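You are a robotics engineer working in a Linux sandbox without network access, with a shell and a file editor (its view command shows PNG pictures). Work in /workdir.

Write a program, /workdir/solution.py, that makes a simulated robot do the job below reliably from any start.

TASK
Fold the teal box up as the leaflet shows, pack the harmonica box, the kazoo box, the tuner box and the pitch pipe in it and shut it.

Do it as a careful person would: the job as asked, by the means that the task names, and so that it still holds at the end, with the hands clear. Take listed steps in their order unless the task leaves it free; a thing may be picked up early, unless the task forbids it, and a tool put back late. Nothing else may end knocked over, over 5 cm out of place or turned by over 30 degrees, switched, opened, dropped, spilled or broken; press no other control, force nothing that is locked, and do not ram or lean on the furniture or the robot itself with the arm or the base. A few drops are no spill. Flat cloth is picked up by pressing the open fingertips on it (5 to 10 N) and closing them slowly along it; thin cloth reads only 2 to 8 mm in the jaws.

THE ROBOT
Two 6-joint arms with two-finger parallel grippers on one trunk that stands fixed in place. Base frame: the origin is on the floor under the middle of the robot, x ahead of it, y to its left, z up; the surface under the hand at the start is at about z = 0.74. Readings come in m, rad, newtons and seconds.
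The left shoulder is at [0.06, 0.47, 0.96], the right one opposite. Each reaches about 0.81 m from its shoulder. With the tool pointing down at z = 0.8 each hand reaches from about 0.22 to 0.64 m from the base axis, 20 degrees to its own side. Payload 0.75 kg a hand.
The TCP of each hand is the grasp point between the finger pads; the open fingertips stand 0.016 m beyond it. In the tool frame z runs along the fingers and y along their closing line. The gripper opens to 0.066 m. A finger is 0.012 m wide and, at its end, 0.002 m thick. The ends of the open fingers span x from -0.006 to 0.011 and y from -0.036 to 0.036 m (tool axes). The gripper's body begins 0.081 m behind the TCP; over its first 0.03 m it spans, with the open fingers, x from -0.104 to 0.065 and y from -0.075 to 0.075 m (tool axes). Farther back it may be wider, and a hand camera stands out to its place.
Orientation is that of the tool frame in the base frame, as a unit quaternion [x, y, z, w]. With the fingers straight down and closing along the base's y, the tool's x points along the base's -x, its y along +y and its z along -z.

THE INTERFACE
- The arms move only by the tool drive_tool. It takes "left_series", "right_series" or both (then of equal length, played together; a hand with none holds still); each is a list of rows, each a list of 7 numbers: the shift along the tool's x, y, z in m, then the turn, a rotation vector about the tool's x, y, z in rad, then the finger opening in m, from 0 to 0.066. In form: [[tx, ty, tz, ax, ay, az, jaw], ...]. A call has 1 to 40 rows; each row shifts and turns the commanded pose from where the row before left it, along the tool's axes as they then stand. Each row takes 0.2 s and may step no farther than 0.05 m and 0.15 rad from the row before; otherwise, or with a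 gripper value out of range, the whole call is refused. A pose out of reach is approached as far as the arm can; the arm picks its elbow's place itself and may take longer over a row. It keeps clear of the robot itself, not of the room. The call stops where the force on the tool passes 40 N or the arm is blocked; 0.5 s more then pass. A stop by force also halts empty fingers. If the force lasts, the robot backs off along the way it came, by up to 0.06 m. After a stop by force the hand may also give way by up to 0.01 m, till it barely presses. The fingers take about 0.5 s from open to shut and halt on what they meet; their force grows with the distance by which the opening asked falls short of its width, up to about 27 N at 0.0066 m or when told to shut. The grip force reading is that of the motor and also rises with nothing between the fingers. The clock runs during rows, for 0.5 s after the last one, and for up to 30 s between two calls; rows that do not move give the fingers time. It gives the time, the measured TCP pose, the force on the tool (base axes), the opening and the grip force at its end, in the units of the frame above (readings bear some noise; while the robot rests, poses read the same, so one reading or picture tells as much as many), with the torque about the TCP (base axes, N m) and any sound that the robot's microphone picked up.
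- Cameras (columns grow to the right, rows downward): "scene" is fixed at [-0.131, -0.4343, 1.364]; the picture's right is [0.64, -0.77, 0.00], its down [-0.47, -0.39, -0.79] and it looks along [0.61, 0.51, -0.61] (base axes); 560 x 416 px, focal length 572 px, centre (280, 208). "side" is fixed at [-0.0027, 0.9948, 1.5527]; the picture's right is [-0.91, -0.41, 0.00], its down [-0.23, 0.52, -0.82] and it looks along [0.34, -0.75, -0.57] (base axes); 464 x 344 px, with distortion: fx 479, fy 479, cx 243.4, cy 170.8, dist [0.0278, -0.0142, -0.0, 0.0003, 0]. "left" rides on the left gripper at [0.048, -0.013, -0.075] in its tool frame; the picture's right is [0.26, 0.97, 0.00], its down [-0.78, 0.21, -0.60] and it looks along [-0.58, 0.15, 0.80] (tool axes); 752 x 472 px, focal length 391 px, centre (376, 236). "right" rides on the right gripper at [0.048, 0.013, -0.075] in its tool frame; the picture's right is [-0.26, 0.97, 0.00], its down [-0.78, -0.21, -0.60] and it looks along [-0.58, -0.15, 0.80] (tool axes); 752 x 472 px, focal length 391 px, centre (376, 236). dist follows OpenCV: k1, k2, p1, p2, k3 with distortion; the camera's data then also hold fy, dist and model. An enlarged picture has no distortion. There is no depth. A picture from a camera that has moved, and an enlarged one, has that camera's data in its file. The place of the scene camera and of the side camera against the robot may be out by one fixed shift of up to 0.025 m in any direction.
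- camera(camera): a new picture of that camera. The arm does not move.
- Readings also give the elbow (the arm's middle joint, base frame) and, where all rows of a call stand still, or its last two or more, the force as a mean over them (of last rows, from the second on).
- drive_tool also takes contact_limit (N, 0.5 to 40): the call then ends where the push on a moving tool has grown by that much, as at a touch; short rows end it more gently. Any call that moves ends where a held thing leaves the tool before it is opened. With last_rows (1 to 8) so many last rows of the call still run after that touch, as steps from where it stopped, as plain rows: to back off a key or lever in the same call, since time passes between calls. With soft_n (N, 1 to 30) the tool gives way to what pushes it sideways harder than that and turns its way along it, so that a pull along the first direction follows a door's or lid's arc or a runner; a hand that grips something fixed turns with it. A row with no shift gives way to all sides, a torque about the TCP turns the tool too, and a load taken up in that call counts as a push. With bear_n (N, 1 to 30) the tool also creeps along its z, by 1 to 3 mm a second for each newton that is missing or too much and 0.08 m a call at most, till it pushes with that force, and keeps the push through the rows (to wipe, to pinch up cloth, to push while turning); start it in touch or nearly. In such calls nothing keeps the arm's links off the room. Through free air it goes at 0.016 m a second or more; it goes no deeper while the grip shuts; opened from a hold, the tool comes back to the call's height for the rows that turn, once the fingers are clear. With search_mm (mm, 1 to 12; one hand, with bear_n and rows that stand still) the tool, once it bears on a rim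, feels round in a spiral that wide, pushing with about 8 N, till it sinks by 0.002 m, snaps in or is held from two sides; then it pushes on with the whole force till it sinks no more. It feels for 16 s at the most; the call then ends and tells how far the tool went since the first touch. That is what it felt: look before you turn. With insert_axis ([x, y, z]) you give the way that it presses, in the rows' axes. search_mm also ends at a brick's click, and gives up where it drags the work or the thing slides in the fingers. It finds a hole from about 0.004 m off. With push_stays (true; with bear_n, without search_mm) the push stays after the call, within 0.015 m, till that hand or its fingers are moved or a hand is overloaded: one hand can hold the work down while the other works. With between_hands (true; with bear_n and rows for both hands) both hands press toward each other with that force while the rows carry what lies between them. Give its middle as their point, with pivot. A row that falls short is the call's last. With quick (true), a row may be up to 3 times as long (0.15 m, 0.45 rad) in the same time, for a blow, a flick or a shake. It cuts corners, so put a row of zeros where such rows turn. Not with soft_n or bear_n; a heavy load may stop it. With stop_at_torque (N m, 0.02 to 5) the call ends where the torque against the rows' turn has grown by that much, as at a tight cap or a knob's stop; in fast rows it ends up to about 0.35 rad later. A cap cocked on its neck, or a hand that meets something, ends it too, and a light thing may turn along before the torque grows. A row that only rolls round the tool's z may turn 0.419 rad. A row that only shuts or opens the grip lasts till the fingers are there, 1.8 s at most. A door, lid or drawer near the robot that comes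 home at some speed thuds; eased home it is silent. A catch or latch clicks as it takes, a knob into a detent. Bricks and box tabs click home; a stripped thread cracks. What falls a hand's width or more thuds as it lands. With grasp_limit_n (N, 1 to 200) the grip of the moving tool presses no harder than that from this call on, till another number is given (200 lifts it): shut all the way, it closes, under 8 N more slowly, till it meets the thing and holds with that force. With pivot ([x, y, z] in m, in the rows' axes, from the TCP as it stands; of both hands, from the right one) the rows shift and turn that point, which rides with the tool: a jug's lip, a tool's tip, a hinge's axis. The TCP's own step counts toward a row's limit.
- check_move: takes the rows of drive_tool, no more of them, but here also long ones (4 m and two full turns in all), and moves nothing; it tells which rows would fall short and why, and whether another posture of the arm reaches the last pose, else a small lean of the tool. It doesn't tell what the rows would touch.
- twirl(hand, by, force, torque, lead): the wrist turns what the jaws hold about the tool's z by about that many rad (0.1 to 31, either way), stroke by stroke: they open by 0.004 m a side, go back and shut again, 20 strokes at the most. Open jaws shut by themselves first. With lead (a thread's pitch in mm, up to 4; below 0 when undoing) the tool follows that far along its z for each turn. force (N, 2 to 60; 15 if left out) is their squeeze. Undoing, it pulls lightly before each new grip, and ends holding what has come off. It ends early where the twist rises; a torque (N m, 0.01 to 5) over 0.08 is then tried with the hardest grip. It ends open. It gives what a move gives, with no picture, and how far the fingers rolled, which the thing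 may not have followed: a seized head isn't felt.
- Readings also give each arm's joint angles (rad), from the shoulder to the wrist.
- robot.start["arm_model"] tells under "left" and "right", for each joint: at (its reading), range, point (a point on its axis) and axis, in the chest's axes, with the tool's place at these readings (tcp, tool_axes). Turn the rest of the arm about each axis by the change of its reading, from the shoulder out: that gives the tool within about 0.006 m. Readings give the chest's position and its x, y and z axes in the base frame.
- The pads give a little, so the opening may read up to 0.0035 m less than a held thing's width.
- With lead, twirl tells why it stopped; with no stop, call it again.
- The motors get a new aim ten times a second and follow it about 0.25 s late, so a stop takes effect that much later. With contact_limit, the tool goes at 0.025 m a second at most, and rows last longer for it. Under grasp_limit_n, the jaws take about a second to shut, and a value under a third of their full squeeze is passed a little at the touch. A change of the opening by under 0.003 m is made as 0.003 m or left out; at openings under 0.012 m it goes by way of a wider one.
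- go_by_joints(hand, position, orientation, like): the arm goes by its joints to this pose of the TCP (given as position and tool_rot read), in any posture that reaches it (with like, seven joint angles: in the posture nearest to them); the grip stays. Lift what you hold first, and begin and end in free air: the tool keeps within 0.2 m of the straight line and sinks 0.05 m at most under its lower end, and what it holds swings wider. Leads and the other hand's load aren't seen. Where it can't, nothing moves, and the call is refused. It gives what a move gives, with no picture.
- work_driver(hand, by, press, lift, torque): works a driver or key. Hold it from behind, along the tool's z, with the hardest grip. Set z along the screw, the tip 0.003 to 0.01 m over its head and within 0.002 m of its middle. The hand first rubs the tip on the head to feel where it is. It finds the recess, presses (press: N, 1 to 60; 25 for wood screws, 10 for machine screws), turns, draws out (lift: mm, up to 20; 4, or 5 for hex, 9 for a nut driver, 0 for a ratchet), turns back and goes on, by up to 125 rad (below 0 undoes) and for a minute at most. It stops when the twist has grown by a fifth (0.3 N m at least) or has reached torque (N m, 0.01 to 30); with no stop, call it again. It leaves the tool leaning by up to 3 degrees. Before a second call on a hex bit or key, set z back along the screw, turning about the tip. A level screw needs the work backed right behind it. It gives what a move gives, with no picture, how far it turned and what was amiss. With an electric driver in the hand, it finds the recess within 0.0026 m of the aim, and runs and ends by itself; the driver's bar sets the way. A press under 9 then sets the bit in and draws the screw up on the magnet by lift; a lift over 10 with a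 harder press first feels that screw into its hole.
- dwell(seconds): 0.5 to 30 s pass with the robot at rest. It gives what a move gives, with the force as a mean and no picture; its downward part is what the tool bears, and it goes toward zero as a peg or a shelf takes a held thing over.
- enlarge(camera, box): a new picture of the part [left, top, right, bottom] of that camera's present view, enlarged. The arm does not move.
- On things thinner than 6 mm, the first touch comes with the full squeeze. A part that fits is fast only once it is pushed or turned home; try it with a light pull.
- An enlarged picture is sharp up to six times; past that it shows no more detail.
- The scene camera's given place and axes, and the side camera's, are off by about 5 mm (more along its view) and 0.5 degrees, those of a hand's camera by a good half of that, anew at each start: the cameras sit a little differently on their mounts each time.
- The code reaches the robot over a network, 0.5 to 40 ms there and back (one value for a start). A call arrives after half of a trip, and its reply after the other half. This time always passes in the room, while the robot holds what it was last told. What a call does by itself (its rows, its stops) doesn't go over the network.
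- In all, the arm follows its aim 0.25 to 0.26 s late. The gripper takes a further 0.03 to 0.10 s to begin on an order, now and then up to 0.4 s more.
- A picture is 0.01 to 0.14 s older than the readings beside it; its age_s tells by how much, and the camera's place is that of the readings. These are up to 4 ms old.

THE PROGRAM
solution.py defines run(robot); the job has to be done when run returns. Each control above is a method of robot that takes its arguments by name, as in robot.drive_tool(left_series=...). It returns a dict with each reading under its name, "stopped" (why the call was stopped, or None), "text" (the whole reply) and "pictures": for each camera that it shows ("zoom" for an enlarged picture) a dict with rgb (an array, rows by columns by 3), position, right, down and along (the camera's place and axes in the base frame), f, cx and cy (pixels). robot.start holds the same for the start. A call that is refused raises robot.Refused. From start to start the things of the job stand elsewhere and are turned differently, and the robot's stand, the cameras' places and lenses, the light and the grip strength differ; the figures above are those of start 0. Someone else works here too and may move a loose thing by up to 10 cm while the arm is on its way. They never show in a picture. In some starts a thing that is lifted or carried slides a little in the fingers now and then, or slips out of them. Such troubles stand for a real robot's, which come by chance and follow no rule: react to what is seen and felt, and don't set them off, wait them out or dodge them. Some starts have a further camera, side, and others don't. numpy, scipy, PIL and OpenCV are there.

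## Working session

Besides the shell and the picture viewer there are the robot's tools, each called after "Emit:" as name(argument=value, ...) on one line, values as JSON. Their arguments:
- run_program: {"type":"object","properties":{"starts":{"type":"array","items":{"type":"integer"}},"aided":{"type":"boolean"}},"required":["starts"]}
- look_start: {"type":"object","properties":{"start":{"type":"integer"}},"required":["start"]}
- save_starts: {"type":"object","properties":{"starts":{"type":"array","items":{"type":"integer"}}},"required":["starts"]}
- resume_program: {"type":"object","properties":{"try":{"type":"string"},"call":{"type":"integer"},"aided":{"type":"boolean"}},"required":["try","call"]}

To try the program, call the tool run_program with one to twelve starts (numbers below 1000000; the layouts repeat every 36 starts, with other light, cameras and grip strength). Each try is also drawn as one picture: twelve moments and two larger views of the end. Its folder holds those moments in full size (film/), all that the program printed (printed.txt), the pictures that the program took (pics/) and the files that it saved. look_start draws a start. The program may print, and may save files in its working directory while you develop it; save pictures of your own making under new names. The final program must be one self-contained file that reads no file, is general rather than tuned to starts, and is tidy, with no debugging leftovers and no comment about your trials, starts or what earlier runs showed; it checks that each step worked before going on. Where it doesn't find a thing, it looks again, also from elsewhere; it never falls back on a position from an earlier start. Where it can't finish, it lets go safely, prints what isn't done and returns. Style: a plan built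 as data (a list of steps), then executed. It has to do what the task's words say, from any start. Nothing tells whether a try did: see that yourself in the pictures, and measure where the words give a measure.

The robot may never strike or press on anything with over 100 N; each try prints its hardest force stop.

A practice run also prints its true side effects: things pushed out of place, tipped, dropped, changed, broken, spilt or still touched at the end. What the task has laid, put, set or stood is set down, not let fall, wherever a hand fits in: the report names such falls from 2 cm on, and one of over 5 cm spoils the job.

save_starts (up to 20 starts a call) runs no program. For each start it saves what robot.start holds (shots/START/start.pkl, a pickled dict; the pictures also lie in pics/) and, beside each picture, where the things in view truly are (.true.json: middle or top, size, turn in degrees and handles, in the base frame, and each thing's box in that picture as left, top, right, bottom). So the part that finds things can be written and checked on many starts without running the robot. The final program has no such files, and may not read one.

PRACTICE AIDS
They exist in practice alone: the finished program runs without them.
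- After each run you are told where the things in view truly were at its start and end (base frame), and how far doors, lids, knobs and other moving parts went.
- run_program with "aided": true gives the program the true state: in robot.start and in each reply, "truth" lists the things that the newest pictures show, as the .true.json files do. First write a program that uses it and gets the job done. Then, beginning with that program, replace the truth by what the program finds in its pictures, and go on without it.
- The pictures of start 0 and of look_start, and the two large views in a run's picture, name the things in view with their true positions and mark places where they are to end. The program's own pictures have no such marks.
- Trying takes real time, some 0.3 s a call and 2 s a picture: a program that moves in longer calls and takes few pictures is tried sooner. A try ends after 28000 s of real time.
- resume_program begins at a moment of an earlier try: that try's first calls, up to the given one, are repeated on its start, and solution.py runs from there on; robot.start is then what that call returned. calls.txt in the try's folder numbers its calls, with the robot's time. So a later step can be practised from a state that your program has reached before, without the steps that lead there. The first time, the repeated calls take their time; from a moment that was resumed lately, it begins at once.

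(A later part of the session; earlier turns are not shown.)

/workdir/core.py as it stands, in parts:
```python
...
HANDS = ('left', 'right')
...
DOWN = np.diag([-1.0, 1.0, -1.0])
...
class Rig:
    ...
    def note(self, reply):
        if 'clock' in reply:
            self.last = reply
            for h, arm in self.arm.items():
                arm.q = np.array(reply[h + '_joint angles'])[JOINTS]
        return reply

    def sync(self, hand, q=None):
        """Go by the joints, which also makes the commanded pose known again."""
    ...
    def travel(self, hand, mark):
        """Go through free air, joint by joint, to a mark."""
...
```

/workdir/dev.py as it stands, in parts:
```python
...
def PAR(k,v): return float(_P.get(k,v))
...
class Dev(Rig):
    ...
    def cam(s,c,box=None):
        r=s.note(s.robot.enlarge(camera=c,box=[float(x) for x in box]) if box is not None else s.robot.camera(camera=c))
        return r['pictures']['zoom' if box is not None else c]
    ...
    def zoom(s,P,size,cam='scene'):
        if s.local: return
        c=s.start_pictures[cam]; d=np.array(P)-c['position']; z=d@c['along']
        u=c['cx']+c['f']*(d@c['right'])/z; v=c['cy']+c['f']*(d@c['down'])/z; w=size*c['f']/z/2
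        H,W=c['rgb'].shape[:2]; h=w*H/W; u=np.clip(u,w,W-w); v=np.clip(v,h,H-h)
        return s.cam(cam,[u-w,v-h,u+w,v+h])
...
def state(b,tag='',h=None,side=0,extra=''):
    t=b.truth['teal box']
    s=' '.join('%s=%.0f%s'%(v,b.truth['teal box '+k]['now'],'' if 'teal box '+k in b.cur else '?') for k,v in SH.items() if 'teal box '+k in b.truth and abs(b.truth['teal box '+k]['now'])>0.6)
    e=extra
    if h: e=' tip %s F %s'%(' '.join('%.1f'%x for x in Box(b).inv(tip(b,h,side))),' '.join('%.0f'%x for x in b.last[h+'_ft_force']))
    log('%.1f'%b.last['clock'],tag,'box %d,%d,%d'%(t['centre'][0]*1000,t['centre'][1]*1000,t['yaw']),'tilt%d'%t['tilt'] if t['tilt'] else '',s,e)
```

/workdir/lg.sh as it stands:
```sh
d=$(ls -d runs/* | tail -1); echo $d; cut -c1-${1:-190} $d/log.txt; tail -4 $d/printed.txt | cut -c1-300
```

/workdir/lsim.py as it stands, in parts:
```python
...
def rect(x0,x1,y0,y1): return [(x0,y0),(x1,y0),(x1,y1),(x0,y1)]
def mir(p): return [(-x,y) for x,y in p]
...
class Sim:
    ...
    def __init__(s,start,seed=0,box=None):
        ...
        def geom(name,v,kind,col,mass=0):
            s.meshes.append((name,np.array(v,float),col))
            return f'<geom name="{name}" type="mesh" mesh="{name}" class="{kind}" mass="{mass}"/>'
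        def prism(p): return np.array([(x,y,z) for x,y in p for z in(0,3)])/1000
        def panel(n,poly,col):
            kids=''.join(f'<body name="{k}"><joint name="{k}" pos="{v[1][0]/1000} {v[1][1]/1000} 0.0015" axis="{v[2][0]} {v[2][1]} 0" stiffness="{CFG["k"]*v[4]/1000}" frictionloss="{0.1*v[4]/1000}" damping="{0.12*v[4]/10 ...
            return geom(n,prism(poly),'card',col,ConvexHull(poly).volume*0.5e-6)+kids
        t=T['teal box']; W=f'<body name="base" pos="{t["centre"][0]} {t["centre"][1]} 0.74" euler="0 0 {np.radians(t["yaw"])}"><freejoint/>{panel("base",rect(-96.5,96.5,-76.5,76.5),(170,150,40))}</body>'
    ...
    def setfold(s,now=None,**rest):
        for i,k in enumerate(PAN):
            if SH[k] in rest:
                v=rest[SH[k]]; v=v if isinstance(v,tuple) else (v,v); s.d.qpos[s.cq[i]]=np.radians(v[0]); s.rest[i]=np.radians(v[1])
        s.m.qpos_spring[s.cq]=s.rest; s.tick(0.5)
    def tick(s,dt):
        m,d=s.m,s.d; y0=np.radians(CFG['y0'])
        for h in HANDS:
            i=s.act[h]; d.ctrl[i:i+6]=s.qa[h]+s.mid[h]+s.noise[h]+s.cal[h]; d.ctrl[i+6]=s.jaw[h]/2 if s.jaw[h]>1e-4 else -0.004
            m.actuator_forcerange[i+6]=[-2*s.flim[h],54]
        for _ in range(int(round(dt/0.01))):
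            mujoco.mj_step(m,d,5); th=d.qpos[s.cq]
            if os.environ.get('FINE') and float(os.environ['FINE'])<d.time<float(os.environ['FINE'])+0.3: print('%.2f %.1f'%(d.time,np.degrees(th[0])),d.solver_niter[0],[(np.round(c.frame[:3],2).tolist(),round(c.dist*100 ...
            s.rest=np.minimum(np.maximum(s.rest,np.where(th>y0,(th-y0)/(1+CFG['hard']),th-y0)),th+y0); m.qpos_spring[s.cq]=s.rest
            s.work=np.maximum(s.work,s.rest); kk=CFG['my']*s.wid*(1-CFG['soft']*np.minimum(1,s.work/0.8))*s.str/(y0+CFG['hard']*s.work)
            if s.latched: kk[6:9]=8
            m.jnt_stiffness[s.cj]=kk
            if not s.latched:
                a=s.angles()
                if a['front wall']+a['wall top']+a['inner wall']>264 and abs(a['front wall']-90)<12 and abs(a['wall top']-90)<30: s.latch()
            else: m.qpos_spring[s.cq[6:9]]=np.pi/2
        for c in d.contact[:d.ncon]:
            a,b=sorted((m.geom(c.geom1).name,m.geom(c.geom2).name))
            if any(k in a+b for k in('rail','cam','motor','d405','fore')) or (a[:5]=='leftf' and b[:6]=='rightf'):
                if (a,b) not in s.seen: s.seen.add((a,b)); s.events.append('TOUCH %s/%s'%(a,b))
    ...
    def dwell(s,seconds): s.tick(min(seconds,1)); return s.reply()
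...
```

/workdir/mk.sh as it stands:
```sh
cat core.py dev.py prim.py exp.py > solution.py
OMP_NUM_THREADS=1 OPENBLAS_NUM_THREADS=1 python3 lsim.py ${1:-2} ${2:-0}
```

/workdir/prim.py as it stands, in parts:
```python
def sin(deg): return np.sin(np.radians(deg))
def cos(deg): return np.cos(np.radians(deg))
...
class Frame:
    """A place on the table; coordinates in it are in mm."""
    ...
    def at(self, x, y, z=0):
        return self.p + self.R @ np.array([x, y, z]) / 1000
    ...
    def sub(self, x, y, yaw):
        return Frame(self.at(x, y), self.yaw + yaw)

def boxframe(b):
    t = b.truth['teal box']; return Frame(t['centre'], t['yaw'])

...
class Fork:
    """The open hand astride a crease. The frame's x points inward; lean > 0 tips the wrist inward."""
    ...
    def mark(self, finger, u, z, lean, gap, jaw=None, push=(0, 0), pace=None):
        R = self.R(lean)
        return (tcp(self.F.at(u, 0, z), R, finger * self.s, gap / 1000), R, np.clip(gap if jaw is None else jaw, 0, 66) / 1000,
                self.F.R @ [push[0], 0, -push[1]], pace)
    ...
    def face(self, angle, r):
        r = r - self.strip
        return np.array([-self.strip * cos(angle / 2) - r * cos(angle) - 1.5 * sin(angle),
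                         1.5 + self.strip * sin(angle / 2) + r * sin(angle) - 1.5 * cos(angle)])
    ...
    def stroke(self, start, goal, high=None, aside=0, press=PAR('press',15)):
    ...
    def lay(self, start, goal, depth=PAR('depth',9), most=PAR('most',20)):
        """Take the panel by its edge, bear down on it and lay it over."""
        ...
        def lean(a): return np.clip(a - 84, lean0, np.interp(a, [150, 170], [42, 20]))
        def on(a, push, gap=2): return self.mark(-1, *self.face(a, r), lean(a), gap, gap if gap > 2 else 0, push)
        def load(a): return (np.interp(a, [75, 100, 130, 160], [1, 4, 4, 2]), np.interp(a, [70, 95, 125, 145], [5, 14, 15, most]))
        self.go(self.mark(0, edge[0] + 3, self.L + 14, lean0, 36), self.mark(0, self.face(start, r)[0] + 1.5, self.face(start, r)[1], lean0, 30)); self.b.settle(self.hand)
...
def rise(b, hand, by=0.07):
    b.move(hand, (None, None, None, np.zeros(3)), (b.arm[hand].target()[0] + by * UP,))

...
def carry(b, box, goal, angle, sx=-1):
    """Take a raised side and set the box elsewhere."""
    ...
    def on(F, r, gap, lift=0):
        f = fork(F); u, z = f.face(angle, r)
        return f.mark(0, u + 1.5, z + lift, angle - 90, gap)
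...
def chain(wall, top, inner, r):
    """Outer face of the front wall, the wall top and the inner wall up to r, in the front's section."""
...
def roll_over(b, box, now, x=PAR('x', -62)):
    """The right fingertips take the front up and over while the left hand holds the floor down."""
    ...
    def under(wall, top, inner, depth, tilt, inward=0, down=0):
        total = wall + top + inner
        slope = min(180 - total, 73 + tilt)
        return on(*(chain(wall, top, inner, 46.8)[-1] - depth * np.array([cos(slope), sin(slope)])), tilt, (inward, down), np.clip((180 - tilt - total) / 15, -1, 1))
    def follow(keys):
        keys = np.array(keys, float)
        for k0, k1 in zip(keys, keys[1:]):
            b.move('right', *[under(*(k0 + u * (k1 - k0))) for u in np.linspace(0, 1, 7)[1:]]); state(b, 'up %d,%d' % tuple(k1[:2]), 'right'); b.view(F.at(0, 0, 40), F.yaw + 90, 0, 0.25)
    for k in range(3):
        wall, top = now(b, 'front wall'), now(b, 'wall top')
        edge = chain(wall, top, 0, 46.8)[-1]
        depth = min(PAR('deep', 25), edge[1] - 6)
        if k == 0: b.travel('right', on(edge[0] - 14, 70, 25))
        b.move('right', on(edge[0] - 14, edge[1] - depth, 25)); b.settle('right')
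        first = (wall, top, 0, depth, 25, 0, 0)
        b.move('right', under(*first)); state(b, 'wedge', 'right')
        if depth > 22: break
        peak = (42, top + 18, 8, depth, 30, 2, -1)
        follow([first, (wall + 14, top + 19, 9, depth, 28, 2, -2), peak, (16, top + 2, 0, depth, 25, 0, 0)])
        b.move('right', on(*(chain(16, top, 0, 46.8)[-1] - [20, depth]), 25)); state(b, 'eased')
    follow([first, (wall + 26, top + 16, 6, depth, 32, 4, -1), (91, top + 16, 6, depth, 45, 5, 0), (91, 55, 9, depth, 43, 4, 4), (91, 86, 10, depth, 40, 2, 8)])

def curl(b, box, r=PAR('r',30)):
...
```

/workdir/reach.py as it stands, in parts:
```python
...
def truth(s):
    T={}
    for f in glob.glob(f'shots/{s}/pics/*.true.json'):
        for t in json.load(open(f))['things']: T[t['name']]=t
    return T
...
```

```bash
cd /workdir && sh lg.sh 170 | sed 's/LS=8[12] RS=8[12] //; s/LB=-8?* //; s/RB=-1?* //'
```

```text
runs/031_start2
338.0 PREBENT box 378,182,-2  LF=77 RF=77 WT=14 IW=-1 
355.1 wedge box 378,181,-2  LF=77 RF=77 WT=14 IW=-1  tip -64.3 -181.7 4.5 F -7 -10 5
356.9 up 14,32 box 378,181,-2  FW=12 LF=77 RF=77 WT=34 IW=10  tip -64.9 -158.5 47.8 F -1 -2 -9
358.6 up 42,31 box 378,181,-2  FW=39 LF=77 RF=77 WT=34 IW=10  tip -60.7 -127.0 77.7 F -6 -16 2
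360.4 up 16,15 box 378,181,-2  FW=16 LF=77 RF=77 WT=16 IW=1  tip -62.4 -173.8 32.2 F 1 3 5
361.1 eased box 378,181,-2  FW=16 LF=77 RF=77 WT=16 IW=1 
363.4 wedge box 378,181,-2  FW=16 LF=77 RF=77 WT=16 IW=1  tip -64.8 -169.0 13.0 F -5 -11 4
365.2 up 41,32 box 378,181,-2  LS=81 RS=80 FW=45 LF=78 RF=77 WT=28 IW=6  tip -60.0 -121.6 58.5 F -6 -14 4
367.0 up 91,32 box 378,181,-2  LS=77 RS=76 FW=94 LF=106 RF=105 WT=29 IW=6  tip -58.8 -58.1 71.2 F -6 -13 6
368.7 up 91,55 box 378,181,-2  LS=74 RS=75 FW=98 LF=127 RF=132 WT=43 IW=9  tip -59.2 -45.8 64.4 F -7 -16 10
370.5 up 91,86 box 378,181,-2  LS=74 RS=74 FW=99 LF=129 RF=135 WT=55 IW=9  tip -58.3 -41.6 60.1 F -11 -27 25
376.7 unanchored box 379,183,-2  LS=74 RS=74 FW=99 LF=134 RF=134 WT=58 IW=9 
381.4 *above box 379,183,-2  LS=75 RS=75 FW=99 LF=136 RF=136 WT=60 IW=9 out -8.4,51.9 in 36.8,56.6 gap 45.5 grip 1.3 F 7,9,19
383.0 *18 box 379,183,-2  LS=76 RS=76 FW=99 LF=138 RF=138 WT=62 IW=9 out -9.5,53.0 in 36.9,56.2 gap 46.5 grip 3.6 F -5,-3,29
STOP stopped in row 5 (left hand): the force on the tool passed its limit at 49 N (the readings are from after the stop); the commanded pose is now the measured one
384.5 *32 box 380,183,-3  LS=76 RS=76 FW=98 LF=138 RF=138 WT=64 IW=9 out 3.6,55.2 in 36.1,56.0 gap 32.5 grip 0.0 F 7,8,1
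386.5 *off box 379,187,-1  LS=76 RS=76 FW=98 LF=134 RF=134 WT=63 IW=8 out -6.5,122.7 in 43.0,123.1 gap 49.5 grip 0.0 F -2,-1,-8
```

```bash
cd /workdir
cat exp_side.py | head -30; grep -E "grip|swung|laid|\*rest" runs/026_start2/log.txt | cut -c1-170
```

```text
def run(robot):
    b=Dev(robot)
    for h in HANDS: b.sync(h)
    A=lambda:Fork(b,'left',boxframe(b).sub(-96.5,0,0),1)
    now=lambda:b.truth['teal box left side']['now']
    A().stroke(0,33,high=70)
    for k in range(7):
        A().stroke(now(),165)
        if now()>86: break
    b.move('left',(b.arm['left'].target()[0]+[0,0,0.06],None,0.066))
    b.move('left',([0.35,0.2,0.95],DOWN,0.066))
    b.zoom(boxframe(b).at(-96,0,30),0.3)
    b.note(robot.dwell(seconds=30)); A().st('30s')
20.4 stand box 416,145,21   out -53.4,0.5 in 12.1,3.5 gap 65.5 grip 0.0 F 1,-2,22
26.5 touch box 411,143,21   out -53.4,-0.3 in 6.2,2.5 gap 59.7 grip 8.4 F -4,1,22
29.7 *fold 33 box 411,143,21  LS=33 out -40.1,25.3 in 10.7,3.0 gap 55.5 grip 6.4 F -6,6,22
32.1 rest box 411,143,21  LS=10 out -54.4,11.9 in 10.1,11.5 gap 64.5 grip 0.0 F 3,-13,-7
36.1 stand box 411,143,21  LS=10 out -51.8,2.6 in 12.2,3.6 gap 64.0 grip 0.0 F -0,-1,23
42.3 touch box 411,143,21  LS=10 out -46.9,2.1 in 12.3,2.8 gap 59.2 grip 6.5 F -2,6,22
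45.5 *fold 58 box 411,143,21  LS=60 out -28.7,35.8 in 12.5,3.0 gap 52.7 grip 5.9 F -7,13,30
48.5 rest box 412,143,21  LS=20 out -48.2,17.7 in 15.3,11.1 gap 63.8 grip 0.0 F 4,-12,-7
51.0 stand box 412,143,21  LS=20 out -48.8,2.7 in 15.0,3.0 gap 63.8 grip 0.1 F -2,7,22
57.2 touch box 412,143,21  LS=20 out -44.2,2.5 in 14.8,2.7 gap 59.0 grip 6.5 F -4,5,22
60.7 *fold 72 box 412,143,21  LS=74 out -21.7,34.4 in 16.0,3.4 gap 48.8 grip 6.4 F -7,11,29
63.7 rest box 412,143,21  LS=36 out -44.9,18.8 in 14.4,9.4 gap 60.0 grip 0.0 F 4,-12,-8
66.2 stand box 412,143,21  LS=36 out -45.2,2.5 in 20.3,2.7 gap 65.5 grip 0.1 F -1,5,23
68.0 touch box 412,143,21  LS=41 out -33.9,2.4 in 20.6,2.8 gap 54.5 grip 3.1 F -1,0,19
71.8 *fold 96 box 412,143,21  LS=102 out -6.4,25.1 in 21.0,3.1 gap 35.2 grip 0.1 F -6,10,28
73.9 rest box 412,143,21  LS=49 out -37.8,19.0 in 21.8,10.7 gap 60.2 grip 0.1 F 4,-12,-8
77.0 stand box 412,143,21  LS=49 out -36.1,2.3 in 29.9,2.7 gap 66.0 grip 0.1 F 1,-7,21
78.5 touch box 412,143,21  LS=54 out -25.4,2.5 in 29.6,2.9 gap 55.0 grip 1.0 F -3,3,20
82.5 *fold 109 box 412,143,21  LS=113 out 4.8,14.2 in 30.2,2.8 gap 27.8 grip 1.9 F -4,6,25
84.9 rest box 412,143,21  LS=56 out -31.2,12.5 in 31.0,10.2 gap 62.2 grip 0.0 F 3,-12,-8
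89.5 *grip box 410,140,21  LS=67 out -21.6,38.0 in -18.1,38.6 gap 3.5 grip 22.7 F 2,-12,-2
94.3 *swung box 408,143,20  LS=138 LF=-3 LB=-3 out 25.5,26.9 in 27.5,25.1 gap 2.7 grip 23.2 F -6,5,20
96.9 *laid box 408,143,20  LS=146 LF=-18 LB=-19 out 22.7,18.9 in 35.2,7.4 gap 17.0 grip 11.0 F -13,16,29
102.9 *rest box 406,138,21  LS=82 LF=-8 LB=-8 out -16.6,64.9 in 19.4,65.0 gap 36.0 grip 0.1 F -0,-2,-8
121.5 stand box 389,179,0  LS=82 LF=-8? LB=-8? out -54.8,-1.2 in 10.9,1.5 gap 65.8 grip 0.1 F -10,7,22
127.6 touch box 390,179,0  LS=82 LF=-8? LB=-8? out -49.1,-0.7 in 10.0,1.8 gap 59.2 grip 8.5 F -10,6,24
131.0 *fold 33 box 390,179,0  LS=82 RS=35 LF=-8? LB=-8? out -40.3,26.3 in 11.2,2.5 gap 56.8 grip 8.8 F -7,6,23
133.9 rest box 388,180,0  LS=81 RS=10 LF=-8? LB=-8? out -54.6,15.3 in 8.9,14.1 gap 63.5 grip 0.1 F -12,8,-7
136.2 stand box 388,180,0  LS=81 RS=10 LF=-8? LB=-8? out -54.0,2.6 in 11.3,2.7 gap 65.3 grip 0.1 F -13,8,18
142.4 touch box 388,180,0  LS=81 RS=10 LF=-8? LB=-8? out -47.8,1.0 in 12.2,1.8 gap 60.0 grip 6.7 F -11,5,20
146.2 *fold 58 box 388,180,0  LS=81 RS=60 LF=-8? LB=-8? out -30.5,36.8 in 9.0,3.7 gap 51.5 grip 7.0 F -7,3,21
149.7 rest box 386,181,0  LS=81 RS=28 LF=-8? LB=-8? out -53.7,21.3 in 8.4,14.4 gap 62.5 grip 0.0 F -2,1,-8
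154.0 stand box 386,181,0  LS=81 RS=28 LF=-8? LB=-8? out -48.8,2.3 in 16.0,1.9 gap 64.8 grip 0.2 F -8,5,19
160.2 touch box 386,181,0  LS=81 RS=29 LF=-8? LB=-8? out -41.5,1.8 in 16.0,1.9 gap 57.5 grip 3.3 F -12,7,20
164.3 *fold 84 box 386,181,0  LS=81 RS=95 LF=-8? LB=-8? out -12.7,28.5 in 16.6,3.1 gap 38.7 grip 0.1 F 3,-2,25
167.8 rest box 384,182,0  LS=81 RS=47 LF=-8? LB=-8? out -44.0,18.2 in 15.9,12.0 gap 60.2 grip 0.1 F -4,2,-8
172.4 stand box 384,182,0  LS=81 RS=47 LF=-8? LB=-8? out -41.4,1.5 in 24.1,1.5 gap 65.5 grip 0.1 F -10,7,20
174.8 touch box 384,182,0  LS=81 RS=54 LF=-8? LB=-8? out -26.7,1.6 in 23.3,2.2 gap 50.0 grip 2.9 F -6,4,25
179.2 *fold 119 box 384,182,0  LS=81 RS=120 LF=-8 LB=-8 out 5.9,16.3 in 24.7,3.0 gap 23.0 grip 0.2 F -1,1,24
181.8 rest box 382,183,0  LS=81 RS=61 LF=-8? LB=-8? out -33.4,17.0 in 21.4,12.4 gap 55.0 grip 0.0 F -2,1,-8
187.6 *grip box 382,182,-1  LS=81 RS=65 LF=-8? LB=-8? out -20.3,34.3 in -15.9,35.1 gap 4.5 grip 23.2 F 13,-7,5
191.0 *swung box 379,184,-1  LS=81 RS=138 LF=-8 RF=-3 LB=-8 RB=-3 out 28.1,26.8 in 30.3,24.8 gap 3.0 grip 22.9 F -8,6,14
194.1 *laid box 366,184,-2  LS=81 RS=142 LF=-8 RF=-12 LB=-8 RB=-12 out 34.6,17.9 in 45.6,8.2 gap 14.7 grip 7.5 F -8,4,18
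200.1 *rest box 384,179,-1  LS=81 RS=81 LF=-8? RF=-1 LB=-8? RB=-1 out -17.6,66.2 in 18.4,66.1 gap 36.0 grip 0.0 F -14,10,-4
```

```bash
cd /workdir && sed -n '/^PARK/,$p' runs/026_start2/solution.py; sed -n '/^PARK/,$p' runs/028_start2/solution.py
```

```text
PARK={'right':([0.33,-0.2,0.93],DOWN,0.0)}
def side(b,sx):
    n=('left','right')[sx>0]+' side'
    A=lambda:Fork(b,'left',boxframe(b).sub(96.5*sx,0,90+90*sx),-sx)
    A().stroke(0,33,high=70)
    for k in range(4):
        A().stroke(now(b,n),125)
        if now(b,n)>56: break
    A().lay(now(b,n),150); rise(b,'left',0.03)
def now(b,n): return b.truth['teal box '+n]['now']
def run(robot):
    b=Dev(robot)
    for h in HANDS: b.sync(h)
    if b.local:
        robot.setfold(LS=82,RS=82,LF=-5,RF=-5)
    else:
        drag(b,boxframe(b),np.array([0.43,0.16,0.74])); state(b,'dragged')
        b.travel('right',PARK['right'])
        b.cam('side')
        side(b,-1)
        carry(b,boxframe(b),Frame((0.39,0.18),0),now(b,'left side'))
        side(b,1)
        carry(b,boxframe(b),Frame((0.385,0.18),0),now(b,'left side'))
    state(b,'SIDES')
    for sx,n in ((-1,'left'),(1,'right')):
        hold(b,'right',boxframe(b).at(-sx*PAR('ax',70),-165),10); state(b,'anchor','right')
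        ear(b,boxframe(b),sx,-1,now(b,n+' side'),now(b,n+' front ear'),150,-1)
        rise(b,'right'); rise(b,'left',0.06)
    state(b,'EARS')
PARK={'right':([0.33,-0.2,0.93],DOWN,0.0),'left':([0.40,0.25,0.93],DOWN,0.066)}
def now(b,n): return b.truth['teal box '+n]['now']
def run(robot):
    b=Dev(robot)
    for h in HANDS: b.sync(h)
    b.cam('side')
    hold(b,'right',boxframe(b).at(-70,-165),10)
    ear(b,boxframe(b),1,-1,now(b,'right side'),now(b,'right front ear'),155,1)
    b.travel('left',PARK['left']); rise(b,'right')
    b.travel('right',PARK['right'])
    b.cam('side'); b.cam('scene')
    state(b,'EARS')
    prebend(b,now); state(b,'PREBENT')
    raise_front(b,now); state(b,'FRONT')
    curl(b,boxframe(b),now(b,'front wall'),(now(b,'inner wall')+now(b,'wall top'))/2)
    b.travel('left',PARK['left'])
    b.zoom(boxframe(b).at(0,-40,20),0.3,'side'); b.zoom(boxframe(b).at(0,-40,20),0.3,'scene')
```

```bash
cd /workdir && grep -n -E " (84\.9|181\.8) s" runs/026_start2/calls.txt; cat > exp.py <<'E'
PARK={'right':([0.33,-0.2,0.93],DOWN,0.0),'left':([0.40,0.25,0.93],DOWN,0.066)}
def now(b,n): return b.truth['teal box '+n]['now']
def side(b,sx,skip=False):
    n=('left','right')[sx>0]+' side'
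    A=lambda:Fork(b,'left',boxframe(b).sub(96.5*sx,0,90+90*sx),-sx)
    if not skip:
        A().stroke(0,33,high=70)
        for k in range(4):
            A().stroke(now(b,n),125)
            if now(b,n)>50: break
    else: b.travel('left',A().mark(0,-20,70,-10,36))
    A().lay(now(b,n),PAR('goal',166)); rise(b,'left',0.03)
def run(robot):
    b=Dev(robot)
    for h in HANDS: b.sync(h)
    if b.local:
        robot.setfold(LS=56); b.note(robot.dwell(seconds=0.5)); robot.hide=('ear','wall','wing','lid')
        side(b,-1,True); return
    rise(b,'left',0.06); b.cam('side'); b.cam('scene')
    side(b,-1,True)
    carry(b,boxframe(b),Frame((0.39,0.18),0),now(b,'left side'))
    side(b,1)
    state(b,'SIDES')
E
BOX="(0.41,0.145,20)" sh mk.sh 2 | cut -c1-150
```

```text
81:81 84.9 s drive_tool
171:171 181.8 s drive_tool
7.8 *grip box 410,144,19  LS=58 out -24.3,32.3 in -18.5,33.3 gap 5.9 grip 22.0 F 0,-1,7
12.6 *swung box 409,148,20  LS=137 out 23.4,24.2 in 25.0,22.6 gap 2.3 grip 22.0 F -11,12,20
15.1 *laid box 410,148,20  LS=143 LF=-5 LB=-5 out 18.5,15.2 in 34.6,6.6 gap 18.2 grip 13.1 F -3,-2,23
21.9 *rest box 405,145,19  LS=82 out -17.5,62.1 in 18.5,62.1 gap 36.0 grip 0.0 F 4,-12,-7
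sim 23s real 3s
```

View /workdir/tmp/l.png

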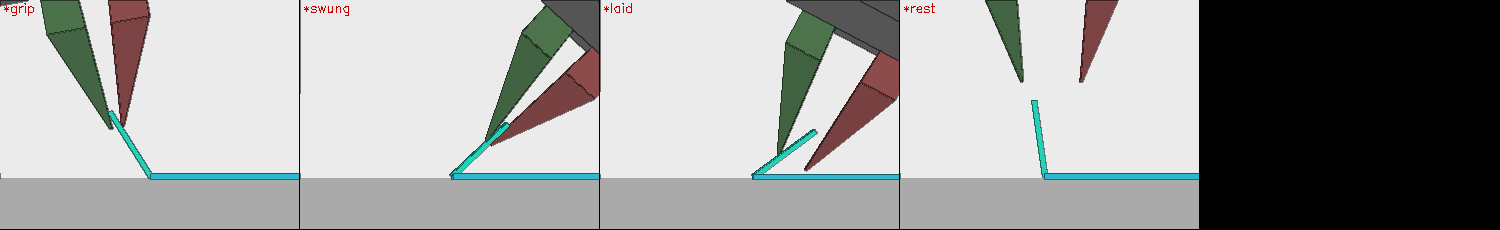

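```bash
cd /workdir && python3 - <<'E'
s=open('prim.py').read()
s=s.replace("np.interp(a, [75, 100, 130, 160], [1, 4, 4, 2])","np.interp(a, [75, 100, 130, 145, 165], [1, 4, PAR('in', 5), PAR('in', 5) + 1, 3])")
s=s.replace("self.face(a, r), lean(a), gap, gap if gap > 2 else 0, push)","self.face(a, r + np.interp(a, [110, 140], [0, PAR('out', 0)])), lean(a), gap, gap if gap > 2 else 0, push)")
open('prim.py','w').write(s)
E
for p in "in=5" "in=7" "in=5 out=6" "in=7 out=6" "in=5 out=10 most=16" "in=5 out=6 depth=5"; do for c in mu=1 mu=0.7; do echo "$p $c"; PAR="$p" CFG="$c" BOX="(0.41,0.145,20)" sh mk.sh 2 | cut -c1-150 | grep -E "laid|rest"; done; done
```

```text
in=5 mu=1
15.1 *laid box 411,150,20  LS=144 LF=-5 LB=-5 out 20.3,15.7 in 36.5,7.2 gap 18.3 grip 13.2 F -3,-1,23
21.9 *rest box 405,146,19  LS=82 out -17.5,62.1 in 18.5,62.1 gap 36.0 grip 0.0 F 4,-12,-7
in=5 mu=0.7
15.1 *laid box 411,149,20  LS=144 LF=-5 LB=-5 out 20.2,15.6 in 36.3,7.0 gap 18.3 grip 13.3 F -3,-1,23
21.9 *rest box 405,145,19  LS=82 out -17.5,62.1 in 18.5,62.1 gap 36.0 grip 0.0 F 4,-12,-7
in=7 mu=1
15.1 *laid box 412,152,21  LS=144 LF=-5 LB=-5 out 22.3,15.9 in 38.4,7.5 gap 18.2 grip 12.8 F -3,-1,24
21.9 *rest box 405,146,19  LS=82 out -17.5,62.1 in 18.5,62.1 gap 36.0 grip 0.0 F 4,-12,-7
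in=7 mu=0.7
15.1 *laid box 412,152,21  LS=144 LF=-5 LB=-5 out 22.2,15.8 in 38.3,7.4 gap 18.2 grip 12.9 F -3,-1,24
21.9 *rest box 405,146,19  LS=82 out -17.5,62.1 in 18.5,62.1 gap 36.0 grip 0.0 F 4,-12,-7
in=5 out=6 mu=1
15.1 *laid box 414,154,21  LS=144 LF=-5 LB=-5 out 26.2,16.5 in 42.3,8.0 gap 18.2 grip 13.2 F -4,-1,23
21.9 *rest box 405,147,19  LS=82 out -17.5,62.1 in 18.5,62.1 gap 36.0 grip 0.0 F 4,-12,-7
in=5 out=6 mu=0.7
15.1 *laid box 414,154,21  LS=144 LF=-5 LB=-5 out 26.2,16.4 in 42.3,7.9 gap 18.2 grip 13.1 F -4,-1,23
21.9 *rest box 405,146,19  LS=82 out -17.5,62.1 in 18.5,62.1 gap 36.0 grip 0.0 F 4,-12,-7
in=7 out=6 mu=1
15.1 *laid box 416,156,21  LS=144 LF=-5 LB=-5 out 29.0,16.7 in 45.1,8.3 gap 18.1 grip 12.5 F -3,-1,23
21.9 *rest box 405,147,19  LS=82 out -17.5,62.1 in 18.5,62.1 gap 36.0 grip 0.0 F 4,-12,-7
in=7 out=6 mu=0.7
15.1 *laid box 416,156,21  LS=144 LF=-5 LB=-5 out 29.0,16.6 in 45.0,8.2 gap 18.1 grip 12.5 F -3,-1,23
21.9 *rest box 405,147,19  LS=82 out -17.5,62.1 in 18.5,62.1 gap 36.0 grip 0.0 F 4,-12,-7
in=5 out=10 most=16 mu=1
15.1 *laid box 420,158,22  LS=144 LF=-5 LB=-5 out 34.2,17.5 in 50.1,9.3 gap 17.8 grip 11.5 F -2,-2,19
21.9 *rest box 405,147,19  LS=82 out -17.5,62.1 in 18.5,62.1 gap 36.0 grip 0.0 F 4,-12,-7
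in=5 out=10 most=16 mu=0.7
15.1 *laid box 420,158,22  LS=144 LF=-5 LB=-5 out 34.3,17.5 in 50.1,9.2 gap 17.8 grip 11.5 F -2,-2,19
21.9 *rest box 405,146,19  LS=82 out -17.5,62.1 in 18.5,62.1 gap 36.0 grip 0.0 F 4,-12,-7
in=5 out=6 depth=5 mu=1
16.5 *laid box 413,152,21  LS=145 LF=-7 LB=-8 out 28.2,18.3 in 44.6,9.6 gap 18.5 grip 14.2 F -4,-1,24
23.3 *rest box 406,147,20  LS=83 out -18.0,61.1 in 18.0,61.2 gap 36.0 grip 0.0 F 4,-12,-7
in=5 out=6 depth=5 mu=0.7
16.5 *laid box 414,152,21  LS=145 LF=-7 LB=-7 out 28.3,18.0 in 44.6,9.3 gap 18.5 grip 14.1 F -4,-1,24
23.3 *rest box 406,147,20  LS=83 out -18.0,61.1 in 18.0,61.2 gap 36.0 grip 0.0 F 4,-12,-7
```

```bash
cd /workdir && cp exp.py exp_side.py && python3 - <<'E'
s=open('prim.py').read()
s=s.replace("""        return on(*(chain(wall, top, inner, 46.8)[-1] - depth * np.array([cos(slope), sin(slope)])), tilt, (inward, down), np.clip((180 - tilt - total) / 15, -1, 1))""",
"""        corner = np.sign(180 - tilt - total)
        return on(*(chain(wall, top, inner, 46.8)[-1] - (depth + 5 - 5 * corner) * np.array([cos(slope), sin(slope)])), tilt, (inward, down), corner)""")
s=s.replace("PAR('deep', 25)","PAR('deep', 20)").replace("if depth > 22: break","if depth > 17: break")
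s=s.replace("(91, top + 16, 6, depth, 45, 5, 0), (91, 55, 9, depth, 43, 4, 4), (91, 86, 10, depth, 40, 2, 8)])","(fw, top + 16, 6, depth, 45, 4, 0), (fw, 55, 9, depth, 43, 3, 4), (fw + 1, 86, 10, depth, 40, 1, 8)])")
s=s.replace("    for k in range(3):\n        wall, top","    fw = PAR('fw', 88)\n    for k in range(3):\n        wall, top")
open('prim.py','w').write(s)
E
cat > exp.py <<'E'
PARK={'right':([0.33,-0.2,0.93],DOWN,0.0),'left':([0.40,0.25,0.93],DOWN,0.066)}
def now(b,n): return b.truth['teal box '+n]['now']
def run(robot):
    b=Dev(robot)
    for h in HANDS: b.sync(h)
    if b.local:
        robot.setfold(LS=82,RS=82,LF=77,RF=77,WT=PAR('wt',14)); robot.hide=('side','back ear'); b.note(robot.dwell(seconds=0.5))
    else:
        rise(b,'left',0.08); b.cam('side'); b.cam('scene')
    state(b,'PREBENT')
    roll_over(b,boxframe(b),now)
    if now(b,'front wall')<75: return
    curl(b,boxframe(b))
    b.travel('left',PARK['left'])
    b.zoom(boxframe(b).at(0,-40,20),0.3,'scene')
E
for c in "mu=0.6" "mu=1 dbl=1"; do CFG="$c" BOX="(0.375,0.18,0)" sh mk.sh 2 | sed 's/LS=8[12] RS=8[12] //' | cut -c1-130 | tail -n +7; done
```

```text
26.5 wedge box 375,180,0  FW=15 LF=77 RF=77 WT=15  tip -61.8 -174.5 15.9 F -6 -11 10
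28.2 up 40,30 box 375,180,0  FW=40 LF=77 RF=77 WT=32 IW=8  tip -64.0 -127.2 63.0 F -6 -14 7
29.9 up 88,30 box 375,180,0  LS=80 RS=80 FW=90 LF=93 RF=93 WT=27 IW=6  tip -63.4 -63.9 76.4 F -6 -15 10
31.6 up 88,55 box 375,180,0  LS=80 RS=80 FW=92 LF=98 RF=98 WT=38 IW=9  tip -61.5 -55.9 70.5 F -7 -16 19
33.3 up 89,86 box 375,181,0  LS=84 RS=84 FW=91 LF=106 RF=106 WT=69 IW=11  tip -61.0 -50.9 59.1 F -5 -13 27
39.3 unanchored box 375,181,0  LS=91 RS=91 FW=86 LF=90 RF=90 WT=94 IW=9 
41.5 *above box 374,180,0  LS=90 RS=90 FW=86 LF=90 RF=90 WT=94 IW=9 out -9.4,42.0 in 36.7,46.9 gap 46.4 grip 0.0 F 2,2,9
43.0 *18 box 374,179,0  LS=90 RS=90 FW=88 LF=90 RF=90 WT=95 IW=24 out -3.8,30.4 in 38.8,34.0 gap 42.8 grip 1.4 F -5,-4,6
44.5 *32 box 373,179,0  LS=91 RS=91 FW=88 LF=90 RF=90 WT=95 IW=44 out -2.6,19.8 in 33.4,20.1 gap 36.0 grip 5.1 F -13,-13,2
51.2 *alone box 372,184,0  LS=90 RS=90 FW=88 LF=90 RF=90 WT=95 IW=47 out 1.2,17.4 in 37.0,18.0 gap 35.9 grip 4.6 F -7,-7,2
52.7 *52 box 373,186,0  LS=90 RS=90 FW=89 LF=90 RF=90 WT=95 IW=65 out 3.9,10.1 in 29.1,8.8 gap 25.2 grip 4.4 F -11,-11,-3
54.2 *70 box 372,188,0  LS=90 RS=90 FW=89 LF=90 RF=90 WT=94 IW=76 out 3.9,7.4 in 22.7,5.6 gap 18.9 grip 3.8 F -9,-10,-5
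TEXT CLICK
55.7 *90 box 372,187,0 tilt1 LS=90 RS=90 FW=90 BW=1 LF=90 RF=90 WT=91 IW=91 out 5.6,9.2 in 14.1,8.3 gap 8.5 grip 13.5 F 9,10,8
57.2 *squeeze box 372,187,0 tilt1 LS=90 RS=90 FW=90 BW=1 LF=90 RF=90 WT=91 IW=91 out 4.8,9.4 in 13.0,8.5 gap 8.2 grip 22.0 F 8,9,7
59.5 *off box 376,183,0  LS=90 RS=90 FW=90 LF=90 RF=90 WT=90 IW=90 out -20.2,88.1 in 29.8,88.2 gap 50.0 grip 0.0 F -2,-2,-8
sim 61s real 8s
26.5 wedge box 375,180,0  FW=16 LF=77 RF=77 WT=14  tip -61.9 -173.7 18.3 F -6 -11 11
28.2 up 42,30 box 375,180,0  FW=44 LF=78 RF=78 WT=28 IW=7  tip -62.9 -125.7 64.4 F -6 -14 7
29.9 up 88,30 box 375,180,0  LS=80 RS=80 FW=91 LF=94 RF=94 WT=25 IW=5  tip -62.9 -64.8 76.1 F -6 -16 10
31.6 up 88,55 box 375,181,0  LS=79 RS=79 FW=92 LF=103 RF=103 WT=36 IW=8  tip -61.4 -56.3 70.6 F -7 -17 20
33.3 up 89,86 box 375,181,0  FW=92 LF=109 RF=109 WT=61 IW=10  tip -60.4 -51.3 61.8 F -6 -15 30
39.3 unanchored box 375,182,0  LS=85 RS=85 FW=91 LF=108 RF=108 WT=74 IW=8 
41.5 *above box 375,182,0  LS=90 RS=90 FW=89 LF=105 RF=105 WT=87 IW=8 out -10.4,44.9 in 35.8,49.7 gap 46.4 grip 0.1 F 2,2,11
43.0 *18 box 375,182,0  LS=91 RS=91 FW=89 LF=99 RF=99 WT=87 IW=23 out -6.1,38.0 in 36.3,41.4 gap 42.5 grip 0.4 F -7,-6,12
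44.5 *32 box 374,181,0  LS=90 RS=90 FW=89 LF=90 RF=90 WT=96 IW=41 out -1.4,22.6 in 34.6,22.9 gap 36.0 grip 5.0 F -12,-12,5
51.2 *alone box 373,183,0  LS=91 RS=91 FW=88 LF=90 RF=90 WT=95 IW=43 out 0.3,20.5 in 36.5,20.9 gap 36.2 grip 5.8 F -7,-6,5
52.7 *52 box 373,184,0  LS=90 RS=90 FW=89 LF=90 RF=90 WT=95 IW=62 out 1.3,14.8 in 26.9,13.3 gap 25.6 grip 6.0 F -11,-11,1
54.2 *70 box 373,185,0  LS=90 RS=90 FW=90 LF=90 RF=90 WT=95 IW=74 out 0.6,12.3 in 19.8,10.2 gap 19.3 grip 5.7 F -9,-10,-1
TEXT CLICK
55.7 *90 box 373,186,0 tilt1 LS=90 RS=90 FW=90 BW=1 LF=90 RF=90 WT=91 IW=91 out 4.3,13.2 in 13.0,12.3 gap 8.8 grip 14.5 F 10,11,11
57.2 *squeeze box 373,186,0 tilt1 LS=90 RS=90 FW=90 BW=1 LF=90 RF=90 WT=91 IW=91 out 3.9,13.4 in 12.3,12.5 gap 8.4 grip 22.0 F 9,1
59.5 *off box 375,183,0  LS=90 RS=90 FW=90 LF=90 RF=90 WT=90 IW=90 out -20.2,88.1 in 29.8,88.2 gap 50.0 grip 0.0 F -2,-2,-8
sim 61s real 7s
```

Emit:
resume_program(try="029_start2", call=342, aided=true)

```text
start 2: the program ran to its end; ended at 403 s after 87 calls; force stops 0; side effects: none; picture: runs/032_start2/film.png
truly, at the start (base frame, m): teal box middle [0.399, 0.106, 0.741], turned 19.0 degrees; harmonica box middle [0.383, -0.19, 0.759], turned -88.0 degrees; teal box inside top [0.398, 0.107, 0.743], turned 19.0 degrees; kazoo box middle [0.456, -0.186, 0.759], turned -85.0 degrees; tuner box middle [0.309, -0.195, 0.759], turned -91.0 degrees; pitch pipe middle [0.533, -0.181, 0.757], turned -86.0 degrees; goods board middle [0.423, -0.188, 0.744], turned -86.0 degrees; teal box left side middle [0.285, 0.066, 0.741], turned to 0.0 degrees (shut 90.0, open 0.0); teal box left front ear middle [0.318, -0.031, 0.741], turned to -0.0 degrees (shut 90.0, open 0.0); teal box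 left back ear middle [0.252, 0.161, 0.741], turned to 0.0 degrees (shut 90.0, open 0.0); teal box inner wall middle [0.449, -0.041, 0.741], turned to -0.0 degrees (shut 90.0, open 0.0); teal box front wall middle [0.432, 0.01, 0.741], turned to -0.0 degrees (shut 90.0, open 0.0); teal box wall top middle [0.441, -0.016, 0.741], turned to -0.0 degrees (shut 90.0, open 0.0); teal box back wall middle [0.366, 0.201, 0.741], turned to -0.0 degrees (shut 90.0, open 0.0); teal box left lid wing middle [0.229, 0.258, 0.741], turned to 0.0 degrees (shut 90.0, open 0.0); teal box lid middle [0.334, 0.291, 0.741], turned to 0.0 degrees (shut 90.0, open 0.0)
truly, at the end (base frame, m): teal box middle [0.381, 0.173, 0.741], turned -2.0 degrees; harmonica box middle [0.383, -0.19, 0.759], turned -88.0 degrees; teal box inside top [0.381, 0.175, 0.743], turned -2.0 degrees; kazoo box middle [0.456, -0.186, 0.759], turned -85.0 degrees; tuner box middle [0.309, -0.195, 0.759], turned -91.0 degrees; pitch pipe middle [0.533, -0.181, 0.757], turned -86.0 degrees; teal box right back ear middle [0.485, 0.27, 0.765], turned to -0.9 degrees (shut 90.0, open 0.0); teal box back wall middle [0.384, 0.274, 0.741], turned to 0.0 degrees (shut 90.0, open 0.0); teal box right side middle [0.481, 0.17, 0.765], turned to 80.8 degrees (shut 90.0, open 0.0); teal box left back ear middle [0.281, 0.277, 0.765], turned to -7.8 degrees (shut 90.0, open 0.0); goods board middle [0.423, -0.188, 0.744], turned -86.0 degrees; teal box inner wall middle [0.378, 0.088, 0.801], turned to 32.4 degrees (shut 90.0, open 0.0); teal box left side middle [0.281, 0.177, 0.765], turned to 81.7 degrees (shut 90.0, open 0.0); teal box lid middle [0.388, 0.369, 0.741], turned to -0.0 degrees (shut 90.0, open 0.0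); teal box right front ear middle [0.45, 0.093, 0.77], turned to 80.4 degrees (shut 90.0, open 0.0); teal box wall top middle [0.377, 0.069, 0.783], turned to 55.8 degrees (shut 90.0, open 0.0)
truly, parts that move: teal box left side turns from 90 (shut) to 0 (open) degrees: 0 at the start, 0 to 91.7 on the way, 81.7 at the end; teal box left front ear turns from 90 (shut) to 0 (open) degrees: -0 at the start, -0 to 116.3 on the way, 81.2 at the end; teal box left back ear turns from 90 (shut) to 0 (open) degrees: 0 at the start, -7.9 to 0 on the way, -7.8 at the end; teal box inner wall turns from 90 (shut) to 0 (open) degrees: -0 at the start, -1.2 to 60 on the way, 32.4 at the end; teal box front wall turns from 90 (shut) to 0 (open) degrees: -0 at the start, -0.1 to 93.8 on the way, 52.6 at the end; teal box wall top turns from 90 (shut) to 0 (open) degrees: -0 at the start, -0 to 97.2 on the way, 55.8 at the end; teal box back wall turns from 90 (shut) to 0 (open) degrees: -0 at the start, -0 to 0.2 on the way, 0 at the end; teal box left lid wing turns from 90 (shut) to 0 (open) degrees: 0 at the start, 0 to 0 on the way, 0 at the end
```

```bash
cd /workdir && sh lg.sh 170 | sed 's/LS=8[12] RS=8[12] //; s/LB=-8?* //; s/RB=-1?* //' | tail -n +7
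```

```text
358.7 eased box 378,181,-2  FW=12 LF=77 RF=77 WT=16 IW=1 
363.3 wedge box 378,181,-2  FW=12 LF=77 RF=77 WT=16 IW=1  tip -65.5 -172.7 11.1 F -5 -11 4
365.0 up 37,31 box 378,181,-2  FW=41 LF=77 RF=77 WT=26 IW=6  tip -63.4 -127.8 60.5 F -6 -14 4
367.1 up 88,31 box 378,181,-2  LS=77 RS=77 FW=92 LF=96 RF=96 WT=26 IW=6  tip -59.2 -60.0 75.0 F -3 -9 6
368.9 up 88,55 box 378,181,-2  LS=77 RS=77 FW=94 LF=106 RF=106 WT=38 IW=9  tip -60.6 -52.6 67.3 F -6 -12 11
370.7 up 89,86 box 378,181,-2  LS=80 RS=80 FW=94 LF=113 RF=113 WT=61 IW=10  tip -59.9 -47.7 59.4 F -6 -16 21
376.9 unanchored box 378,182,-2  LS=84 RS=84 FW=92 LF=116 RF=116 WT=71 IW=10 
382.4 *above box 378,182,-2  LS=85 RS=85 FW=92 LF=116 RF=116 WT=74 IW=11 out -9.6,49.1 in 35.6,53.8 gap 45.5 grip 1.3 F -2,-2,14
383.9 *18 box 378,182,-2  LS=92 RS=92 FW=91 LF=113 RF=113 WT=86 IW=11 out -8.3,42.4 in 37.1,45.7 gap 45.5 grip 0.9 F -2,-1,17
386.0 *32 box 379,181,-2  LS=92 RS=92 FW=91 LF=112 RF=112 WT=84 IW=16 out -0.9,44.6 in 35.6,44.9 gap 36.5 grip 9.0 F -2,-1,29
393.0 *alone box 379,181,-2  LS=92 RS=92 FW=91 LF=108 RF=108 WT=80 IW=26 out -1.6,42.9 in 34.4,42.9 gap 36.0 grip 7.6 F 3,3,24
394.6 *52 box 377,186,-3  LS=90 RS=90 FW=90 LF=90 RF=90 WT=97 IW=56 out 1.4,23.3 in 25.3,21.8 gap 24.0 grip 3.7 F -7,-8,5
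396.7 *70 box 378,185,-2  LS=90 RS=90 FW=90 LF=90 RF=90 WT=97 IW=59 out 1.1,22.6 in 22.7,20.4 gap 21.7 grip 14.0 F -4,-5,12
398.2 *90 box 379,183,-2  LS=90 RS=90 FW=90 LF=90 RF=90 WT=97 IW=60 out -0.2,22.4 in 21.2,20.0 gap 21.5 grip 22.6 F 12,13,17
399.2 *squeeze box 379,183,-2  LS=90 RS=90 FW=90 LF=90 RF=90 WT=97 IW=60 out 0.0,22.3 in 21.4,20.0 gap 21.5 grip 22.6 F 11,12,17
401.2 *off box 381,173,-2  FW=53 LF=81 RF=81 WT=56 IW=32 out -19.5,91.2 in 31.0,91.1 gap 50.5 grip 0.1 F -1,-1,-6
```

```bash
cd /workdir
python3 - <<'E'
s=open('lsim.py').read()
s=s.replace("""            return geom(n,prism(poly),'card',col,ConvexHull(poly).volume*0.5e-6)+kids""",
"""            more=[]
            if n=='base': poly=rect(-96.5,96.5,-67.7,76.5); more=[rect(-96.5,96.5,-76.5,-72.7)]+[rect(a,b,-72.7,-67.7) for a,b in((-96.5,-71.8),(-35.3,35.3),(71.8,96.5))]
            if n=='inner wall': t=[(35.3,-177),(38.3,-181.3),(68.3,-181.3),(71.3,-177)]; more=[t,mir(t)]
            return ''.join(geom(n+(' %d'%i if i else ''),prism(p),'card',col,ConvexHull(p).volume*0.5e-6) for i,p in enumerate([poly]+more))+kids""")
i=s.index("            if not s.latched:\n"); j=s.index("        for c in d.contact[:d.ncon]:\n            a,b=sorted")
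s=s[:i]+"            if s.latched: m.qpos_spring[s.cq[6:9]]=np.pi/2\n"+s[j:]
open('lsim.py','w').write(s)
E
for c in "mu=1 dbl=1"; do CFG="$c" BOX="(0.375,0.18,0)" sh mk.sh 2 | sed 's/LS=8[12] RS=8[12] //' | cut -c1-130 | tail -n +13; done
```

```text
41.5 *above box 375,181,0  LS=90 RS=90 FW=89 LF=105 RF=105 WT=87 IW=9 out -10.3,44.4 in 35.9,49.2 gap 46.4 grip 0.0 F 2,2,11
43.0 *18 box 375,181,0  LS=91 RS=91 FW=89 LF=99 RF=99 WT=87 IW=24 out -6.2,37.9 in 36.2,41.2 gap 42.5 grip 0.4 F -7,-6,12
44.5 *32 box 375,180,0  LS=90 RS=90 FW=89 LF=90 RF=90 WT=96 IW=40 out -2.1,23.6 in 34.0,23.8 gap 36.1 grip 5.5 F -13,-13,6
51.2 *alone box 374,182,0  LS=91 RS=91 FW=89 LF=90 RF=90 WT=95 IW=42 out -0.1,21.0 in 36.0,21.4 gap 36.2 grip 5.7 F -6,-6,5
52.7 *52 box 374,183,0  LS=91 RS=91 FW=89 LF=90 RF=90 WT=95 IW=61 out 0.8,15.2 in 26.4,13.7 gap 25.6 grip 6.2 F -11,-11,2
54.2 *70 box 374,183,0  LS=90 RS=90 FW=90 LF=90 RF=90 WT=86 IW=73 out 1.0,14.5 in 25.0,12.1 gap 24.2 grip 22.0 F -8,-9,1
55.7 *90 box 374,182,0  LS=90 RS=90 FW=90 LF=90 RF=90 WT=80 IW=82 out -0.1,15.7 in 21.5,13.6 gap 21.8 grip 22.0 F 12,12,13
57.2 *squeeze box 374,181,0  LS=89 RS=89 FW=90 LF=90 RF=90 WT=75 IW=90 out -0.2,16.0 in 19.2,14.1 gap 19.5 grip 22.0 F 11,11,13
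59.5 *off box 377,173,0 tilt9 LS=89 RS=89 FW=67 BW=3 LF=88 RF=88 WT=59 IW=57 LID=2 FL=1 out -20.2,87.8 in 30.0,87.9 gap 50.2 grip 
sim 61s real 8s
```

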